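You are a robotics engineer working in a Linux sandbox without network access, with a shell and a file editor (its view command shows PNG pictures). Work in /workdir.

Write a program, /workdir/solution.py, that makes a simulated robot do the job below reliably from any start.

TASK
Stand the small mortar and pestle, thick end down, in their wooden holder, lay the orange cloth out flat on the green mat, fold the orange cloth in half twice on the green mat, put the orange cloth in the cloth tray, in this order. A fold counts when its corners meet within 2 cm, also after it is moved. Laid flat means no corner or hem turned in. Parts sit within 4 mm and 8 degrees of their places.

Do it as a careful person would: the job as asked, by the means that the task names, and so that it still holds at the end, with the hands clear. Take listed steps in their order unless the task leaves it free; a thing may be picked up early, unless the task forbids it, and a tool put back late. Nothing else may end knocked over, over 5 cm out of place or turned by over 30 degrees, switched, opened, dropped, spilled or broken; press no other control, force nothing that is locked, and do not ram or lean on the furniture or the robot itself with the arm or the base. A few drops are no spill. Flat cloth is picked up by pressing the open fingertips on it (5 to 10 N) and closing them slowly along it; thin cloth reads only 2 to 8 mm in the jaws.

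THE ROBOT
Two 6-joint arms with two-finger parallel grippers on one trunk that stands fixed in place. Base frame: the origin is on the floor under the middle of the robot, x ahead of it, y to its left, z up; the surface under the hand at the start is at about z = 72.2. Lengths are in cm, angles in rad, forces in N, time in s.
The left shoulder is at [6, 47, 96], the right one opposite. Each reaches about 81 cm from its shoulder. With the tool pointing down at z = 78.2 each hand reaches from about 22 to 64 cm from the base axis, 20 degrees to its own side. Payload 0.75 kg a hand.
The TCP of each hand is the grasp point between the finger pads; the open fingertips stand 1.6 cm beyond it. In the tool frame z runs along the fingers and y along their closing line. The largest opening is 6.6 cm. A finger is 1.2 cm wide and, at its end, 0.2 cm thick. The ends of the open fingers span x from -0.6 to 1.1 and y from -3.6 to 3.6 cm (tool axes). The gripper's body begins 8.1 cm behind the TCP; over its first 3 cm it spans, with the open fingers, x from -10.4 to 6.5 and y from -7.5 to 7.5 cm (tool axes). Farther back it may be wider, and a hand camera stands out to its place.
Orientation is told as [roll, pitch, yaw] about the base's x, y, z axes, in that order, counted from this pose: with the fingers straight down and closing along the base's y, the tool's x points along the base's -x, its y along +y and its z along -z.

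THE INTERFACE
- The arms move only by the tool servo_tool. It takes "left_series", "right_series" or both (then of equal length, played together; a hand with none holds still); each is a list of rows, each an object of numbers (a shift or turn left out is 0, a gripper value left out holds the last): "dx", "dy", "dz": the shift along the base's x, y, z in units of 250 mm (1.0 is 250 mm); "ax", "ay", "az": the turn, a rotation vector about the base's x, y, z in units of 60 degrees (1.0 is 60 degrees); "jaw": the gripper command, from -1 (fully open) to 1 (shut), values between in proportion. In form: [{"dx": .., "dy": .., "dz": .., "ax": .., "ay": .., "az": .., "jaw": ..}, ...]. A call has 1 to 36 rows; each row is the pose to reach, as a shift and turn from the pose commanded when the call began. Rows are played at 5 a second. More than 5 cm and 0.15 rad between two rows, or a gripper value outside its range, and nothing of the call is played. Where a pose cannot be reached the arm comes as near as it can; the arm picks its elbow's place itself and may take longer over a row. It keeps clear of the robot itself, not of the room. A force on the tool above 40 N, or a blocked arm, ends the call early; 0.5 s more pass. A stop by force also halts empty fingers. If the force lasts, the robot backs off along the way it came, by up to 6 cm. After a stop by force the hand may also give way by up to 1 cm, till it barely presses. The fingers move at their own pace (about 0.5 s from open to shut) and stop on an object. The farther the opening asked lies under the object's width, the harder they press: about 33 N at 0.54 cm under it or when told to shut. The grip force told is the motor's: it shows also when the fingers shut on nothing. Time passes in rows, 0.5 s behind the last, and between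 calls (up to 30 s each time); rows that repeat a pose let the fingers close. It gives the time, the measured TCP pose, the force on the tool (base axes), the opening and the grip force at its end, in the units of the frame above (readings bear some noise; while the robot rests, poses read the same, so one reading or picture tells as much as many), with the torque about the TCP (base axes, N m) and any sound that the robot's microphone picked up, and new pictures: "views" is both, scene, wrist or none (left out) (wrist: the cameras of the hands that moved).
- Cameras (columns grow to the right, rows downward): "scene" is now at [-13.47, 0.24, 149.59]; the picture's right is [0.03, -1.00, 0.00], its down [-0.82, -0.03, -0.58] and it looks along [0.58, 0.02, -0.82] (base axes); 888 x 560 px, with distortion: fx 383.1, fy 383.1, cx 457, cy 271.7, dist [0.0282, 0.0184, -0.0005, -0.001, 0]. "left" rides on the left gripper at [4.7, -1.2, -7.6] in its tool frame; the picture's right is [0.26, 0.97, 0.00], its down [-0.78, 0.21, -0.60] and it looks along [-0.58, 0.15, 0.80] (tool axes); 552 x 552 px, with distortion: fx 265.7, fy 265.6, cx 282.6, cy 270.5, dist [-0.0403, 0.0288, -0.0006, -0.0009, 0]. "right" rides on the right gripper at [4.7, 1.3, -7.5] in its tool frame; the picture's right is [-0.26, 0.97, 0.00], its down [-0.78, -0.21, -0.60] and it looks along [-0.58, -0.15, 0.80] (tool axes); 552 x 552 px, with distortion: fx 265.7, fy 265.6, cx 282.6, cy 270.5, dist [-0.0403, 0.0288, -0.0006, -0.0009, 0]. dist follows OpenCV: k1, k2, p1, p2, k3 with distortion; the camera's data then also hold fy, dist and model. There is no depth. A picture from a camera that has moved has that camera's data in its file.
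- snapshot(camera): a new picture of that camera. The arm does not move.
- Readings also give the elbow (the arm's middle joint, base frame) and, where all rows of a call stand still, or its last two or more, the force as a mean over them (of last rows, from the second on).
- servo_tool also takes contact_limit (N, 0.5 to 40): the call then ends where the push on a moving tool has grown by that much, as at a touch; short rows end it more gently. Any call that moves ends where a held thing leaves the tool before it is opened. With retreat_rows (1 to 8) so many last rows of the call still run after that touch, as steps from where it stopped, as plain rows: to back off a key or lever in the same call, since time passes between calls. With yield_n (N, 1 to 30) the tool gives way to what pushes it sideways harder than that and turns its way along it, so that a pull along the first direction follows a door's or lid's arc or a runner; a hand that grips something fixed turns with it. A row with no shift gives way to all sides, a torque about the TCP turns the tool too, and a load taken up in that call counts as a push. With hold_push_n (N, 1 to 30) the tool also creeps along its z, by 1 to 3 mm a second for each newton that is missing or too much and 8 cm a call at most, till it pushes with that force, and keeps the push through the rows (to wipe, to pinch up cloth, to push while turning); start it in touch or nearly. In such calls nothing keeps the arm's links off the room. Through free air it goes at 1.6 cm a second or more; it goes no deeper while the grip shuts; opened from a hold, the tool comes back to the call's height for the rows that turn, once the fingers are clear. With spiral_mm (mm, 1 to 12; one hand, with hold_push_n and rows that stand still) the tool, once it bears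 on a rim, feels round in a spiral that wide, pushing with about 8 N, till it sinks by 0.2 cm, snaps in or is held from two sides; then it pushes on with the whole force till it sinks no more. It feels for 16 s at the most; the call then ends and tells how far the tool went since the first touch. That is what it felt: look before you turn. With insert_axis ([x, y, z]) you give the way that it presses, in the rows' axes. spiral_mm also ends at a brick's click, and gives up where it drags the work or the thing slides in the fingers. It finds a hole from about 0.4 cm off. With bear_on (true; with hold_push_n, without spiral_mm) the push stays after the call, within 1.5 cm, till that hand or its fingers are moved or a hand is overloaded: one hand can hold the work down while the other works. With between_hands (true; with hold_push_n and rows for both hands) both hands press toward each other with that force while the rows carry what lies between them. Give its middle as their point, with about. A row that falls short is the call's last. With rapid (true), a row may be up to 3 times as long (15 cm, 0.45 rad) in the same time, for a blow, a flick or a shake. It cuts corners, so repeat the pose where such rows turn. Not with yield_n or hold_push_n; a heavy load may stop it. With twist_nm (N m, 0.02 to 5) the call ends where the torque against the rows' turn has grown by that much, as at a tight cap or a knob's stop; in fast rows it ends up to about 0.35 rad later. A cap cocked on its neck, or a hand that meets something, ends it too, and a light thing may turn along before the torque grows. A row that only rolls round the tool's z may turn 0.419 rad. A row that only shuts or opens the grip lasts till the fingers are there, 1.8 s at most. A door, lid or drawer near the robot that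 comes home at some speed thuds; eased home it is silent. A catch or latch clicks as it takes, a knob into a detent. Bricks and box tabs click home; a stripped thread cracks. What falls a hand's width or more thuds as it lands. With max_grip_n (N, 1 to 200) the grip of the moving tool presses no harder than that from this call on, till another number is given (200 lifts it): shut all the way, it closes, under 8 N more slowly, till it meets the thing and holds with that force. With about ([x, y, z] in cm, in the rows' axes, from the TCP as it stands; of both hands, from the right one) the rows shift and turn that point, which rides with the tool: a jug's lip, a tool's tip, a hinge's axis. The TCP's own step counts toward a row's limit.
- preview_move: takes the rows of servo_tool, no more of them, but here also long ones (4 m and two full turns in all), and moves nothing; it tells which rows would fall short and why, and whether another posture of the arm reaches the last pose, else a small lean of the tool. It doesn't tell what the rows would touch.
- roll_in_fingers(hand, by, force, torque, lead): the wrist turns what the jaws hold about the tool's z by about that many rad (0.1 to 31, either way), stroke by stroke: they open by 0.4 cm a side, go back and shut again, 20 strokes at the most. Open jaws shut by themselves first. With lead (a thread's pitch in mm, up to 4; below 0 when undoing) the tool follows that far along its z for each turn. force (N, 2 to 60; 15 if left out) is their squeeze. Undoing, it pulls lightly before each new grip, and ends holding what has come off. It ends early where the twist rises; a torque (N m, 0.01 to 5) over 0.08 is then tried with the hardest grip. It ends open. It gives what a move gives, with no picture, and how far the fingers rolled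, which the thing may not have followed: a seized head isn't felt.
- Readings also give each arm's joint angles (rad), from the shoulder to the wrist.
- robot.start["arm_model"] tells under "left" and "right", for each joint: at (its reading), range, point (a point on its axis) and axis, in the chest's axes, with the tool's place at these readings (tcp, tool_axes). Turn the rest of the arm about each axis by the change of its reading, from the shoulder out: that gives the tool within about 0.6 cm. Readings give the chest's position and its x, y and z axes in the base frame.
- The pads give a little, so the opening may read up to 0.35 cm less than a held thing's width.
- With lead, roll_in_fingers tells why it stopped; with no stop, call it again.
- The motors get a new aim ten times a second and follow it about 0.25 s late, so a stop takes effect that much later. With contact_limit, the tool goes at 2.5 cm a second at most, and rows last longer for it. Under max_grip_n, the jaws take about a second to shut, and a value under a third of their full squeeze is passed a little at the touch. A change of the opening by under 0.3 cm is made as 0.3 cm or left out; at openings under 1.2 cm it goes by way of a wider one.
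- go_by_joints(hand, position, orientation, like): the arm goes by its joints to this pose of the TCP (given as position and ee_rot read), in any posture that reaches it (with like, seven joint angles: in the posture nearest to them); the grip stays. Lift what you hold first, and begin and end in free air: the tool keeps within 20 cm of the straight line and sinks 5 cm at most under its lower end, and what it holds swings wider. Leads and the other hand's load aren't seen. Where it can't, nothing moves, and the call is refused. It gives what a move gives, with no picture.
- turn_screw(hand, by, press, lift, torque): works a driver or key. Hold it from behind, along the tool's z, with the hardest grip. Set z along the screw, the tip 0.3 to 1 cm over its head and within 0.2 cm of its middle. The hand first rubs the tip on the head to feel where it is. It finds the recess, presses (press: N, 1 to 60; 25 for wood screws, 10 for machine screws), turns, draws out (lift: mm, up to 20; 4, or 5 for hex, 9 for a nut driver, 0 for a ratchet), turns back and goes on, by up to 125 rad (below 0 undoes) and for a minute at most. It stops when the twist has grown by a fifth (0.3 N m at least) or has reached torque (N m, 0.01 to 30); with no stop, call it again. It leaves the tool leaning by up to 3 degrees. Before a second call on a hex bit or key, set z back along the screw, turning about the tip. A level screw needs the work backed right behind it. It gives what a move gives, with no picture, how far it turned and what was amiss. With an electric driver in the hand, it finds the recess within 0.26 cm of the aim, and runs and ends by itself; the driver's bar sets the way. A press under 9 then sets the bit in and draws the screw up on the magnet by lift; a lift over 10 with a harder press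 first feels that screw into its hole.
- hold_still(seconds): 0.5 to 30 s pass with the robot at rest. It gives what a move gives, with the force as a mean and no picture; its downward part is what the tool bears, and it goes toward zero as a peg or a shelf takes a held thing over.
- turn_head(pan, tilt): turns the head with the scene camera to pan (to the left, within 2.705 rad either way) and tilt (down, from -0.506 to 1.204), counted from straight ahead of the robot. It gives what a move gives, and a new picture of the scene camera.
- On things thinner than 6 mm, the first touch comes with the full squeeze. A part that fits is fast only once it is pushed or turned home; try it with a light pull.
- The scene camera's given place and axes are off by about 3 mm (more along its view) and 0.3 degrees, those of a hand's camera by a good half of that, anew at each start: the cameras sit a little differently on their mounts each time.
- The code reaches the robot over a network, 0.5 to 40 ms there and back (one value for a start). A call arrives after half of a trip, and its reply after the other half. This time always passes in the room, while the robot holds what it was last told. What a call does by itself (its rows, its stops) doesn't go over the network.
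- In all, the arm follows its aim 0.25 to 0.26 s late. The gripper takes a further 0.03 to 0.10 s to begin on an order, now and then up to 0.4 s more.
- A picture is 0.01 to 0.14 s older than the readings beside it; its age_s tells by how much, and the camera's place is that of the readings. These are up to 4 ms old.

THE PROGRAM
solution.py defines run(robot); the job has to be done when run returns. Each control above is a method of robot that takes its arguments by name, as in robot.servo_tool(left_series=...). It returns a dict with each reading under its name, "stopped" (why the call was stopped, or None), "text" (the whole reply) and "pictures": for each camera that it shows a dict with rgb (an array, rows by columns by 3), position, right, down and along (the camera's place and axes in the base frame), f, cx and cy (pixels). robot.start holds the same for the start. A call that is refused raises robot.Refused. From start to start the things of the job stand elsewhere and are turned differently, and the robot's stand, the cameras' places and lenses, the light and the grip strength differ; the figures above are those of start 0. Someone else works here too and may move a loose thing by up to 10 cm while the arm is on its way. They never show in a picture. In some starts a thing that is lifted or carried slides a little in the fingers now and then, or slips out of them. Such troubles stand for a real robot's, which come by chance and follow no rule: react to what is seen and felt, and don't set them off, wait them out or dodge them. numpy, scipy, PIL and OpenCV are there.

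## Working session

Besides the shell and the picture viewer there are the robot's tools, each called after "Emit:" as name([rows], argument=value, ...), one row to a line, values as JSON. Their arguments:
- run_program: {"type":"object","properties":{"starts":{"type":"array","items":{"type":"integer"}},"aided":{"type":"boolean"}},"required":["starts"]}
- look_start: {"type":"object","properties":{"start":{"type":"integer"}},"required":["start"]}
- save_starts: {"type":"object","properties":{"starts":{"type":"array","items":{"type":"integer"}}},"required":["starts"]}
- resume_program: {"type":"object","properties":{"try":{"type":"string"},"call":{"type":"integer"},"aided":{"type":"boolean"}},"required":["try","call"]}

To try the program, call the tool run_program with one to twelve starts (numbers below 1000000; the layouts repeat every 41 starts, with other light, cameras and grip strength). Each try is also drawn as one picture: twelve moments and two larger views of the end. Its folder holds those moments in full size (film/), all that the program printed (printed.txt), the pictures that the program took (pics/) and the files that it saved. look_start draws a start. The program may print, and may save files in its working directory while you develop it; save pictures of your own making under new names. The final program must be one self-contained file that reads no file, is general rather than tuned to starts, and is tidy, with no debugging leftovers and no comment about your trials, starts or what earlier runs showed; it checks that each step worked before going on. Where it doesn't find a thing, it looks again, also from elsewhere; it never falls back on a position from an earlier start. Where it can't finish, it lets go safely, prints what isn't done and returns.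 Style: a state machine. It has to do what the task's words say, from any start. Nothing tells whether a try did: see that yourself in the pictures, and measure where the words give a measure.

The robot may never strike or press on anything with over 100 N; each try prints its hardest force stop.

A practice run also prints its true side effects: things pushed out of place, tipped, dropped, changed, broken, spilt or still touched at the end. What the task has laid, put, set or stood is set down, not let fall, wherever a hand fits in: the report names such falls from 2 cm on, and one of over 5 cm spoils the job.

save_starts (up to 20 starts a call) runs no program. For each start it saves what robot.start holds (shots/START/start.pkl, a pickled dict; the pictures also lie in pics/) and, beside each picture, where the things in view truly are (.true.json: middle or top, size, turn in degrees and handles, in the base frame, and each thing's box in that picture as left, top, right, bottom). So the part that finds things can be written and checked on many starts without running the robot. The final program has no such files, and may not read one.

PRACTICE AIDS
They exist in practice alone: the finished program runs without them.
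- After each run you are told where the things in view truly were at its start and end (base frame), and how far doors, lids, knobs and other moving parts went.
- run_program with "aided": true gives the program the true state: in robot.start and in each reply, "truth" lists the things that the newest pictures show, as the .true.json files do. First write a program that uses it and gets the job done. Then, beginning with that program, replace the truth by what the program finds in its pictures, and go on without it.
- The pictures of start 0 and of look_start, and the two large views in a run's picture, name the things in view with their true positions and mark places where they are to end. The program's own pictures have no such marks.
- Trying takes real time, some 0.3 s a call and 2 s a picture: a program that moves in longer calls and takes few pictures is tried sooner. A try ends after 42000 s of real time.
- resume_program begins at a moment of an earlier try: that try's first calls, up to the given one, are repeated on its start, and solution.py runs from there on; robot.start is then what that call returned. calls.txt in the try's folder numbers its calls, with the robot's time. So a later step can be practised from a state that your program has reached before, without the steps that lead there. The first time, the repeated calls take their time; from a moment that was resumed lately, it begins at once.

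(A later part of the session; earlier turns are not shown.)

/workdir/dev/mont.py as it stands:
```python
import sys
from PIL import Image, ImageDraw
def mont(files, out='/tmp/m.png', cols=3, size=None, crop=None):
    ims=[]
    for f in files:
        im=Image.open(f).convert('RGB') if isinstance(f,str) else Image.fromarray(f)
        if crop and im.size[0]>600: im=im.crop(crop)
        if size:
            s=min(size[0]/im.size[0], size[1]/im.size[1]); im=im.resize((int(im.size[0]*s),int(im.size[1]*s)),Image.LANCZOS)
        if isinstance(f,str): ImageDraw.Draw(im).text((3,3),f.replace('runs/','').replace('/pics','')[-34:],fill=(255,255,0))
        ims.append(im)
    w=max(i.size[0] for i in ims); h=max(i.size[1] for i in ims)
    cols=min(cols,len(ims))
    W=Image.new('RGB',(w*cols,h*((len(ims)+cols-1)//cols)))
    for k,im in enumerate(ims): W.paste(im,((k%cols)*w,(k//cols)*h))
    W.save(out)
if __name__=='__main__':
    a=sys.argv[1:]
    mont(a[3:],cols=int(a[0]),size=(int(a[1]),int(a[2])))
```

Emit:
resume_program(try="081_start60", call=296, aided=true)

```text
start 60: the program ran to its end; ended at 513 s after 25 calls; force stops 0; side effects: none; picture: runs/082_start60/film.png
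truly, at the start (base frame, cm): small cream mortar middle [31.7, 38.6, 73.7], turned -101.0 degrees; small cream pestle middle [24.6, 43.0, 75.5], turned 28.0 degrees; orange cloth middle [49.9, 42.3, 74.0], its own corners [[54.8, 37.2, 72.1], [45.3, 35.6, 72.1], [49.2, 44.4, 76.5], [55.6, 54.3, 72.1]], 24% lying open; green mat top [41.5, 8.0, 72.2], turned -90.0 degrees; cloth tray top [45.0, -24.5, 72.4], turned -90.0 degrees; wooden mortar holder middle [28.0, -23.5, 73.7], turned -90.0 degrees; cloth tray middle [45.0, -24.5, 73.2], turned -90.0 degrees
truly, at the end (base frame, cm): small cream mortar middle [28.1, -19.4, 74.5], turned -100.0 degrees; small cream pestle middle [28.1, -28.5, 76.3], turned 24.0 degrees; orange cloth middle [45.4, -26.9, 72.8], its own corners [[37.3, -20.0, 72.7], [37.6, -19.5, 72.7], [37.4, -20.3, 73.5], [37.2, -19.9, 72.5]], 25% lying open; green mat top [41.5, 8.0, 72.2], turned -90.0 degrees; cloth tray top [45.0, -24.5, 72.4], turned -90.0 degrees; wooden mortar holder middle [28.1, -23.7, 73.7], turned -90.0 degrees; cloth tray middle [45.0, -24.5, 73.2], turned -90.0 degrees
```

```bash
cd /workdir; dev/lg '082*' 'PAIRS|TROUBLE|tip_near|pinched|rim|mid|end|work_f|Error|carry' 130;  python3 dev/vw.py 5 400 '082*:*'
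```

```text
== 082_start60
[1 t=475 r=1] PAIRS [0, 3, -0.4, -0.1, 0.2, 1, 3, 0.1, -0.2, 0.3, 2, 3, -0.4, 0.2, 1.0] 1.1
[7 t=489 r=42] PAIRS [0, 3, -0.1, -0.3, 0.2, 1, 3, 0.2, 0.1, 0.3, 2, 3, -0.4, -0.3, 1.0] 1.1
[8 t=489 r=43] tip_near [38.79, -9.59] -> [40.76, -9.67] 
[10 t=493 r=46] tip_near [40.76, -9.67] -> [39.29, -9.16] 
[13 t=499 r=68] work_fingers 0.0 5.0 -> None ['r', 0.35, None], [3.0]
[15 t=501 r=76] pinched [0, 3, -0.1, -0.3, 0.2, 1, 3, 0.2, 0.0, 0.2, 2, 3, -0.2, -0.7, 0.9] 1.2
[16 t=503 r=87] carry -> None ['r', 0.32, None]
[17 t=503 r=88] rim [0, 3, -0.1, -0.3, 0.2, 1, 3, 0.3, 0.0, 0.2, 2, 3, -0.1, -0.7, 0.9] 1.1
[18 t=505 r=102] carry -> None ['r', 0.32, None]
[19 t=505 r=104] mid [0, 3, 0.0, -0.3, 0.3, 1, 3, 0.5, -0.2, 0.3, 2, 3, -0.1, -0.7, 1.4] 1.6
[20 t=508 r=118] carry -> None ['r', 0.32, None]
[21 t=508 r=119] end [0, 3, 0.2, -0.1, 0.2, 1, 3, 0.5, 0.4, 0.2, 2, 3, 0.3, -0.3, 1.0] 1.1
[25 t=513 r=132] PAIRS [0, 3, 0.1, -0.1, 0.2, 1, 3, 0.4, 0.4, 0.2, 2, 3, 0.2, -0.4, 1.0] 1.1
[25 t=513 r=132] end
```

View /tmp/m.png

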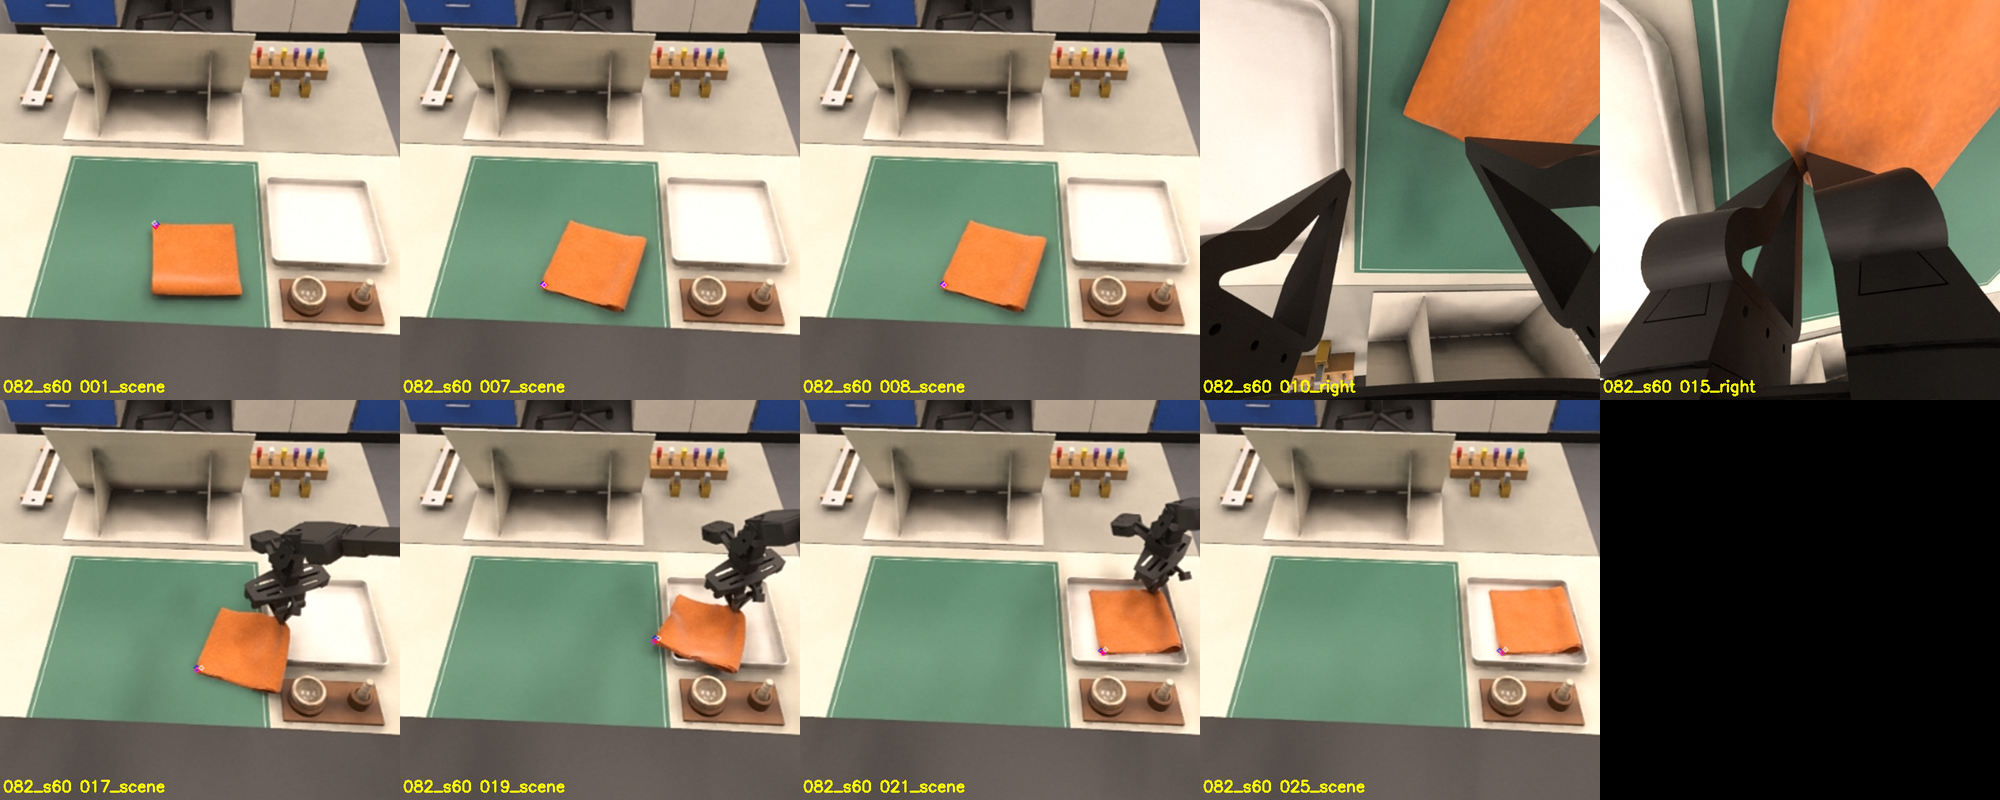

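```bash
cd /workdir; wc -l src/*.py; cat src/80_job.py
```

```text
  393 src/10_core.py
  207 src/20_mat.py
   98 src/30_bench.py
  219 src/40_pieces.py
  112 src/45_stand.py
  136 src/50_cloth.py
  316 src/60_handle.py
  404 src/80_job.py
 1885 total
# ---------------------------------------------------------------- the job

CALIBRATION_STATIONS = (((28, 2, 100, 0.1, 0.0), (30, 30, 99, -0.7, 0.0)),
                        ((40, 6, 98, -1.7, 0.0), (44, 32, 88, -1.9, 0.0)),
                        ((30, 0, 88, -0.2, 0.3), (28, 30, 87, -0.6, 0.25)))
SEARCH_STATIONS = np.array([(x, y) for y in (37, 12, -12, -37) for x in (-13, -1, 10)], float)
HEAP_TOP = 80.0
NEARLY_OPEN = 0.86
CREASE_X = 26.0
FOLD_INSET = 1.6


class Job:
    """The state machine: each state is a method that returns the next state."""

    def __init__(self, robot):
        self.rig = Rig(robot)
        self.bench = None
        self.outline = None
        self.laid_along = np.zeros(2)
        self.shade, self.open_share = None, 0.0
        self.spread_from, self.smoothed, self.slid = [], [], 0
        self.pinches = None
        self.dice = np.random.default_rng(1)
        self.places = {}

    @property
    def unseated(self):
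        return [piece for piece in PIECES if piece not in self.bench.seated]

    def set_up(self):
        """Finds the mat and calibrates both arms on it."""
        rig = self.rig
        withdraw(rig)
        for pan, tilt in ((0.05, 0.85), (0.15, 0.95), (-0.05, 0.75)):
            rig.robot.turn_head(pan=pan, tilt=tilt)
            mat = find_mat(rig.look("scene"))
            if mat is not None:
                break
        else:
            raise Trouble("the mat is not in sight")
        calibration = Calibration(rig, mat)
        for hands in (HANDS, HANDS[::-1]):
            for stations in CALIBRATION_STATIONS:
                goals = {}
                for hand, (x, y, z, yaw, lean) in zip(hands, stations):
                    xy = x, mat[1] / 2 + y * SIDE[hand]
                    goals[hand] = pose(xy, z, yaw * SIDE[hand], lean * rig.arms[hand].outward(xy))
                travel(rig, goals)
                rig.wait(0.5)
                for hand in HANDS:
                    calibration.add(hand, rig.look(hand))
        if calibration.fit() > 1.0:
            raise Trouble("the hands' pictures of the mat do not agree")
        self.bench = Bench(calibration.mat)
        return self.survey

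    def find_fixture(self, name, finder, half, top):
        """Looks for the holder or the tray with the head, and failing that with the right hand."""
        withdraw(self.rig)
        found = finder(self.rig.look("scene"), self.bench)
        for ahead in (-10, 0, 8):
            if found is None:
                travel(self.rig, {"right": pose(self.bench.mat[:2] + (ahead, -30), 96, 0.26)})
                found = finder(self.rig.look("right"), self.bench)
        if found is None:
            raise Trouble(f"the {name} is not in sight")
        self.bench.boxes[name] = (*found, half, top)

    def survey(self):
        """Notes where the holder, the tray and the cloth are."""
        self.find_fixture("holder", find_holder, HOLDER_HALF, HOLDER_TOP)
        self.find_fixture("tray", find_tray, TRAY_HALF, TRAY_RIM)
        middle, size, angle = cv2.minAreaRect(self.see_cloth().astype(np.float32))
        self.bench.boxes["cloth"] = (middle, np.radians(angle), np.divide(size, 2), HEAP_TOP)
        return self.find_piece

    def note(self, piece, foot, axis):
        self.places[piece] = foot, axis
        self.bench.boxes[piece.name] = piece.box(foot, axis)

    def locate(self, piece):
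        """Looks for a piece where it was last, then all over the table, till it has been seen from close by."""
        last = [self.bench.boxes[piece.name][0]] if piece in self.places else []
        for xy in last + list(self.bench.mat[:2] + SEARCH_STATIONS):
            for _ in range(3):
                found = spot_pieces(views_round(self.rig, xy), self.bench, xy)
                for each in found.keys() & self.unseated:
                    self.note(each, *found[each])
                if piece not in found:
                    break
                looked_at, xy = xy, self.bench.boxes[piece.name][0]
                if norm(xy - looked_at) < 3.5:
                    return found[piece]
        raise Trouble(f"the {piece.name} is not in sight")

    def find_piece(self):
        """Finds the next piece, and the other one so that the fingers can keep clear of it."""
        if not self.unseated:
            return self.judge_cloth
        for other in self.unseated[1:]:
            if other not in self.places:
                self.locate(other)
        foot, axis = self.locate(self.unseated[0])
        handy = axis[2] > 0.99 and foot[1] < RELAY[1] + 5 and not self.bench.covers("holder", foot, 1)
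        return self.seat_piece if handy else self.relay_piece

    def take_piece(self, hand, foot, axis):
        """Picks the next piece up and brings it above a place; returns the poses of both ends, or None."""
        rig, bench, piece = self.rig, self.bench, self.unseated[0]
        withdraw(rig, [OTHER[hand]])
< truncated lines 175-190 >
...h.gap(other.name, spot) for other in PIECES if other is not piece)))
        hands = sorted(HANDS, key=lambda hand: -SIDE[hand] * self.places[piece][0][1])
        for foot, axis in [(relay, UP)] + [(relay + piece.radius * UP, axis) for axis in [LYING[0], LYING[-2]] * (piece is PESTLE)]:
            for hand in hands:
                ends = self.take_piece(hand, foot, axis)
                if ends:
                    set_down(self.rig, hand, ends[1], 0.0)
                    let_go(self.rig, hand, piece.opening)
                    return self.find_piece
        raise Trouble(f"no hand can take the {piece.name} where it is")

    def see_seat(self, piece, reach):
        """Where the right hand's camera sees a seat, or None if it isn't near where it should be."""
        score, seen = find_circle(self.rig.look("right"), self.bench.seat(piece), reach, self.bench.circle_at(piece))
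        return seen if score > 0.4 + 0.15 * reach else None

    def seat_piece(self):
        rig, bench, piece = self.rig, self.bench, self.unseated[0]
        travel(rig, {"right": lookout("right", bench.seat(piece))})
        seen = self.see_seat(piece, 2.0)
        if seen is None:
            return self.survey
        bench.seat_seen(piece, seen)
        source = self.places[piece]
        ends = self.take_piece("right", bench.seat(piece), UP)
        if not ends:
            return self.relay_piece
        pick, put = ends
        rim = piece.seat_circle[1]
        in_place = self.see_seat(PESTLE if piece is MORTAR else MORTAR, 0.6) is not None
        if in_place and set_down(rig, "right", put, rim) < max(rim - 0.5, 1.7):
            let_go(rig, "right", piece.opening)
            return self.check_seat
        convey(rig, bench, "right", piece, pick, pick[2] - source[0][2])
        set_down(rig, "right", pick, 0.0)
        let_go(rig, "right", piece.opening)
        self.note(piece, *source)
        return self.find_piece

    def check_seat(self):
        piece = self.unseated[0]
        seen = seated_at(views_round(self.rig, self.bench.seat(piece)), self.bench, piece)
        if seen is not None:
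            self.bench.seat_seen(piece, seen)
            self.bench.seated.add(piece)
        return self.find_piece

    def see_cloth(self):
        withdraw(self.rig)
        view = self.rig.look("scene")
        self.outline = cloth_outline(view, self.bench)
        if self.outline is None:
            raise Trouble("the cloth is not in sight")
        self.shade = shading(view, self.outline)
        self.open_share = area_of(self.outline) / CLOTH_SIDE ** 2
        return self.outline

    def lane(self, aside=3.5):
        """The y on which the cloth is laid and folded: on the mat, and near the robot's middle."""
        return np.clip(0.0, self.bench.mat[1] - aside, self.bench.mat[1] + aside)

    def judge_cloth(self):
        """Chooses the next step toward a flat cloth; one that brings no gain gives way to a more thorough one."""
        self.see_cloth()
        if self.open_share > NEARLY_OPEN:
            if not tucks_of(self.outline, self.shade):
                return self.centre_on_mat
            if not self.smoothed or self.smoothed[-1] < min(0.96, self.open_share - 0.015):
                return self.smooth
        stuck = len(self.spread_from) > 2 and self.open_share < min(NEARLY_OPEN, self.spread_from[-2] + 0.05)
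        return self.spread if self.laid_along.any() and len(self.spread_from) < 8 and not stuck else self.draw_out

    def draw_out(self):
        """Takes the cloth by the tip that is most likely one of its corners."""
        rig, bench, outline = self.rig, self.bench, self.outline
        angles, middle = inner_angles(outline), outline.mean(0)
        choices = []
        for i, way, hand in product(tips_of(outline), (1, -1), HANDS):
            along = unit(outline[(i + 16 * way) % len(outline)] - outline[i])
            pinch = Pinch(hand, outline[i], along, -way * left_of(along), 1, inset_at(angles[i]))
            if abs(pinch.closing(0.0)[3] + 0.6 * SIDE[hand]) < 2.4 and pinch.fits(rig, bench):
                trailing = norm(outline[i] - middle - 20 * self.laid_along)
                choices.append((4 * abs(angles[i] - 1.4) - trailing + 6 * abs(pinch.lean) + 25 * (hand == "right")
                                + self.dice.uniform(0, 2), pinch))
        if not choices:
            raise Trouble("no tip of the cloth is within reach")
        take_hems(rig, bench, [min(choices, key=lambda choice: choice[0])[1]])
        return self.lay_from_tip

    def lay_from_tip(self):
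        """Hangs the cloth from one hand and draws it out to the left across the mat, so that a corner trails."""
        rig = self.rig
        hand = next(hand for hand in HANDS if holds_cloth(rig, hand))
        now = rig.arms[hand].goal
        yaw, run = (-0.3, 45) if hand == "left" else (0.0, 24)
        way = left_of(heading(yaw))
        start = np.array([36.0, max(self.bench.mat[1] - 17, -13.0)])
        above = (now[:2] + start) / 2
        carry(rig, {hand: pose(0.6 * now[:2] + 0.4 * above, max(now[2], 95), yaw)})
        carry(rig, {hand: [pose(above, 114, yaw), pose(start, 114, yaw)]}, speed=18)
        carry(rig, {hand: [pose(start + gone * way, MAT_Z + 1.2 + left, yaw) for gone, left in laying_curve(run, 38)]})
        drop_hems(rig, [hand], way)
        self.laid_along, self.spread_from, self.smoothed = way, [], []
        return self.judge_cloth

    def sides_to_take(self):
        """Ends and end angles of the sides to hang the cloth from, the most promising first."""
        if self.open_share > NEARLY_OPEN:
            corners = rectangle_of(self.outline)
            tucks = tucks_of(self.outline, self.shade)
            worst = max(tucks, key=lambda tuck: tuck[2])[0] if tucks else corners.mean(0)
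            sides = [(0.1 * norm(corners[[i - 1, i]] - worst).min(), corners[[i - 1, i]], np.full(2, 1.3)) for i in range(4)]
        else:
            sides = [(doubt + 2 * max(0.0, left_of(unit(ends[0] - ends[1])) @ self.laid_along - 0.4), ends, angles)
                     for doubt, ends, angles in likely_hems(self.outline, self.shade)]
        sides.sort(key=lambda side: side[0] + 0.01 * side[1][:, 0].mean() + self.dice.uniform(0, 0.1))
        return [side[1:] for side in sides[:5]]

    def spread(self):
        """Takes the cloth by both ends of a side."""
        rig, bench = self.rig, self.bench
        for ends, angles in self.sides_to_take():
            plans = (side_pinches(rig, bench, ends, 1, inset_at(angles) + more) for more in product((0, 2.3), repeat=2))
            self.pinches = next(filter(None, plans), None)
            if self.pinches:
                self.spread_from.append(self.open_share)
                self.smoothed, self.slid = [], 0
                take_hems(rig, bench, self.pinches)
                return self.lay_from_side
            if self.slid < (self.open_share > 0.62) + (self.open_share > NEARLY_OPEN):
                self.slid += 1
                middle, angle = self.outline.mean(0), wrap(-np.pi / 2 - bearing(ends[1] - ends[0]))
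                goal = (NEAR_HEM_X + 1, self.lane(2)) - turned(ends.mean(0) - middle, angle)
                slide(rig, bench, self.outline, middle, goal, angle)
                self.see_cloth()
                self.laid_along = turned(self.laid_along, angle)
                return self.spread
        return self.draw_out

    def lay_from_side(self):
        """Hangs the cloth from both hands and lays it ahead on the mat; one that turns out short is laid nearer."""
        rig, bench, pinches = self.rig, self.bench, self.pinches
        angle = squaring(pinches)
        middle = (pinches[0].spot + pinches[1].spot) / 2
        forward = np.sign(turned(pinches[0].out, angle)[0])

        def through(stations):
            return {pinch.hand: [pinch.posed(xy + turned(pinch.spot - middle, share * angle), z, lean * forward, share * angle)
                                 for xy, z, lean, share in stations] for pinch in pinches}

        def laying(end_x):
            return [(start + (gone, 0), MAT_Z + 1.1 + left, 0.008 * gone, 1) for gone, left in laying_curve(end_x - start[0], 27)]

        lane = np.clip(-12, bench.mat[1] - 15, bench.mat[1] - 11) + norm(pinches[1].spot - middle)
        centre = np.array([36.0, lane])
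        start = np.array([max(21.0, bench.mat[0] - MAT_HALF[0] + 1), lane])
        end_x = min(bench.mat[0] + MAT_HALF[0], NEAR_HEM_X + CLOTH_SIDE) - OVERHANG - 0.5
        carry(rig, through([(middle + share * (centre - middle), 80 + 26 * share ** 0.7, 0, share)
                            for share in (0.1, 0.4, 0.7, 1.0)] + [(start, 104, 0, 1)]))
        carry(rig, through(laying(end_x)))
        outline = cloth_outline(rig.look("scene"), bench)
        spare = 0.0 if outline is None else min(outline[:, 0].min() - NEAR_HEM_X - 1, 14.0)
        if spare > 3:
            carry(rig, through(laying(end_x)[::-2]), speed=18)
            carry(rig, through(laying(end_x - spare)))
        drop_hems(rig, HANDS, AHEAD)
        self.laid_along = AHEAD
        return self.judge_cloth

    def smooth(self):
        """Strokes the corners and hems that are turned in outward, with the cloth where the hands have room."""
        self.smoothed.append(self.open_share)
        self.line_up(1.2)
        for end, way, depth in tucks_of(self.outline, self.shade):
            behind = max(2 * depth + 2.0, 6.0)
            for back in np.linspace(behind, 6.0, 1 + int(np.ceil((behind - 6.4) / 3.5))):
                iron(self.rig, self.bench, end - back * way, way, 1)
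        return self.judge_cloth

    def line_up(self, leeway):
        """Slides the flat or once folded cloth till it runs ahead from a near side where the hands have room."""
        for _ in range(4):
            corners = rectangle_of(self.outline)
            lengths, angle = side_lengths(corners), -bearing(forward_of(corners))
            if lengths[0] < 0.7 * lengths[1]:
                angle += np.pi / 2
            folded = lengths.min() < 0.7 * lengths.max()
            near, length, lane = (NEAR_END_X, lengths.max(), 0.0) if folded else (NEAR_HEM_X, lengths[0], self.lane(2))
            if -0.9 < corners[:, 0].min() - near < leeway and abs(angle) < 0.12 and abs(corners.mean(0)[1] - lane) < 3:
                return corners
            slide(self.rig, self.bench, self.outline, corners.mean(0), np.array([near + length / 2, lane]), angle)
            self.see_cloth()
        raise Trouble("the cloth does not slide into place")

    def centre_on_mat(self):
        """Makes sure that all of the flat cloth lies on the mat."""
        corners = rectangle_of(self.outline)
        if not self.bench.covers("mat", corners, -0.3).all():
            goal = np.array([self.bench.mat[0] + MAT_HALF[0] - CLOTH_SIDE / 2 - 1.5, self.lane(2)])
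            middle = corners[1:3].mean(0) - forward_of(corners) * CLOTH_SIDE / 2
            slide(self.rig, self.bench, self.outline, middle, goal, -bearing(forward_of(corners)))
            self.see_cloth()
            return self.centre_on_mat
        return self.fold_once

    def fold(self, pinches, ahead):
        """Draws the cloth in by its lifted near hem, and takes that over to the far hem."""
        rig, layers = self.rig, pinches[0].layers
        middle = (pinches[0].spot + pinches[1].spot) / 2
        back = middle[0] - CREASE_X
        creases = np.array([pinch.spot - (back + (pinch.spot - middle) @ ahead) * ahead for pinch in pinches])

        def through(stations):
            paths = {pinch.hand: [] for pinch in pinches}
            for (pinch, crease), (gone, height, tilt) in product(zip(pinches, creases), stations):
                share = 1 - (pinch.overhang - OVERHANG) / np.hypot(gone, height)
                paths[pinch.hand].append(pinch.posed(crease + share * gone * ahead, MAT_Z + layers * LAYER + share * height, tilt))
            return paths

        carry(rig, through([(back, 10.0, 0.0), (-2.5 - layers, 18.0, -0.1), (0.0, 13.5, -0.15)]), speed=10)
        expected = [crease + pinch.tip - pinch.hem + CLOTH_SIDE / 2 * ahead for pinch, crease in zip(pinches, creases)]
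        seen = [tip_near(rig.look(pinch.hand), self.bench, place) for pinch, place in zip(pinches, expected)]
        misses = np.array([tip - place for tip, place in zip(seen, expected) if tip is not None])
        if not len(misses):
            raise Trouble("the far corners are not in sight")
        aside = (misses[0] if layers > 1 else misses.mean(0)) @ left_of(ahead)
        creases += aside * left_of(ahead) + np.outer(misses @ ahead, ahead)
        carry(rig, through([(4.0, 10.3, 0.15), (9.2, 5.8, 0.6), (12.3 + 1.1 * layers, 2.8, 0.8)]), speed=10)
        rig.settle(HANDS, 0.25)
        slip_out(rig, HANDS, ahead)

    def fold_once(self):
        corners = self.line_up(4.0)
        pinches = side_pinches(self.rig, self.bench, corners[[3, 0]], 1, [FOLD_INSET] * 2)
        if pinches is None:
            raise Trouble("the near hem is out of reach")
        take_hems(self.rig, self.bench, pinches)
        self.fold(pinches, forward_of(corners))
        self.iron_corners((1, 2), 2)
        return self.fold_again

    def fold_again(self):
        corners = self.line_up(1.5)
        self.fold(take_both_layers(self.rig, self.bench, corners), forward_of(corners))
        self.iron_corners((2,), 2)
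        return self.put_in_tray

    def iron_corners(self, which, layers):
        corners = rectangle_of(self.see_cloth())
        for i in which:
            way = turned(forward_of(corners), 0.6 if i == 2 else -0.6)
            iron(self.rig, self.bench, corners[i] - 7 * way, way, layers)
        self.see_cloth()

    def put_in_tray(self):
        """Turns the packet's fold toward the tray and draws the packet over the rim by it."""
        rig, bench = self.rig, self.bench
        tray, _, half, rim = bench.boxes["tray"]
        corners = rectangle_of(self.outline)
        twirl(rig, corners.mean(0), np.array([min(tray[0], 41.0), min(-1.0, tray[1] + half[1] + 14)]),
              np.pi / 2 + 0.15 - bearing(forward_of(corners)))
        corners = rectangle_of(self.see_cloth())
        along = unit(corners[1] - corners[0])
        _, start = astride(rig, bench, ["right"], [corners[:2].mean(0) + left_of(along)], along, MAT_Z + 2 * LAYER)
        touch_down(rig, {"right": start}, FULL_OPENING)
        work_fingers(rig, {"right": lambda opening: start}, 0.0, 6.0)
        rig.look("right")

        def at(aside, z):
            return pose(tray + (0, aside), z, start[3] - bearing(along))

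        carry(rig, {"right": [start + pose(-left_of(along), 2.1), at(half[1] + 3, rim + 2)]}, speed=8)
        carry(rig, {"right": [at(-4.5, rim + 1.5), at(-6.5, rim + 0.5), at(-6.5, TRAY_FLOOR + 0.9)]}, speed=8)
        work_fingers(rig, {"right": lambda opening: at(-6.5, TRAY_FLOOR + 0.6)}, FULL_OPENING, SLIDE_FORCE)
        self.see_cloth()
        return None
```

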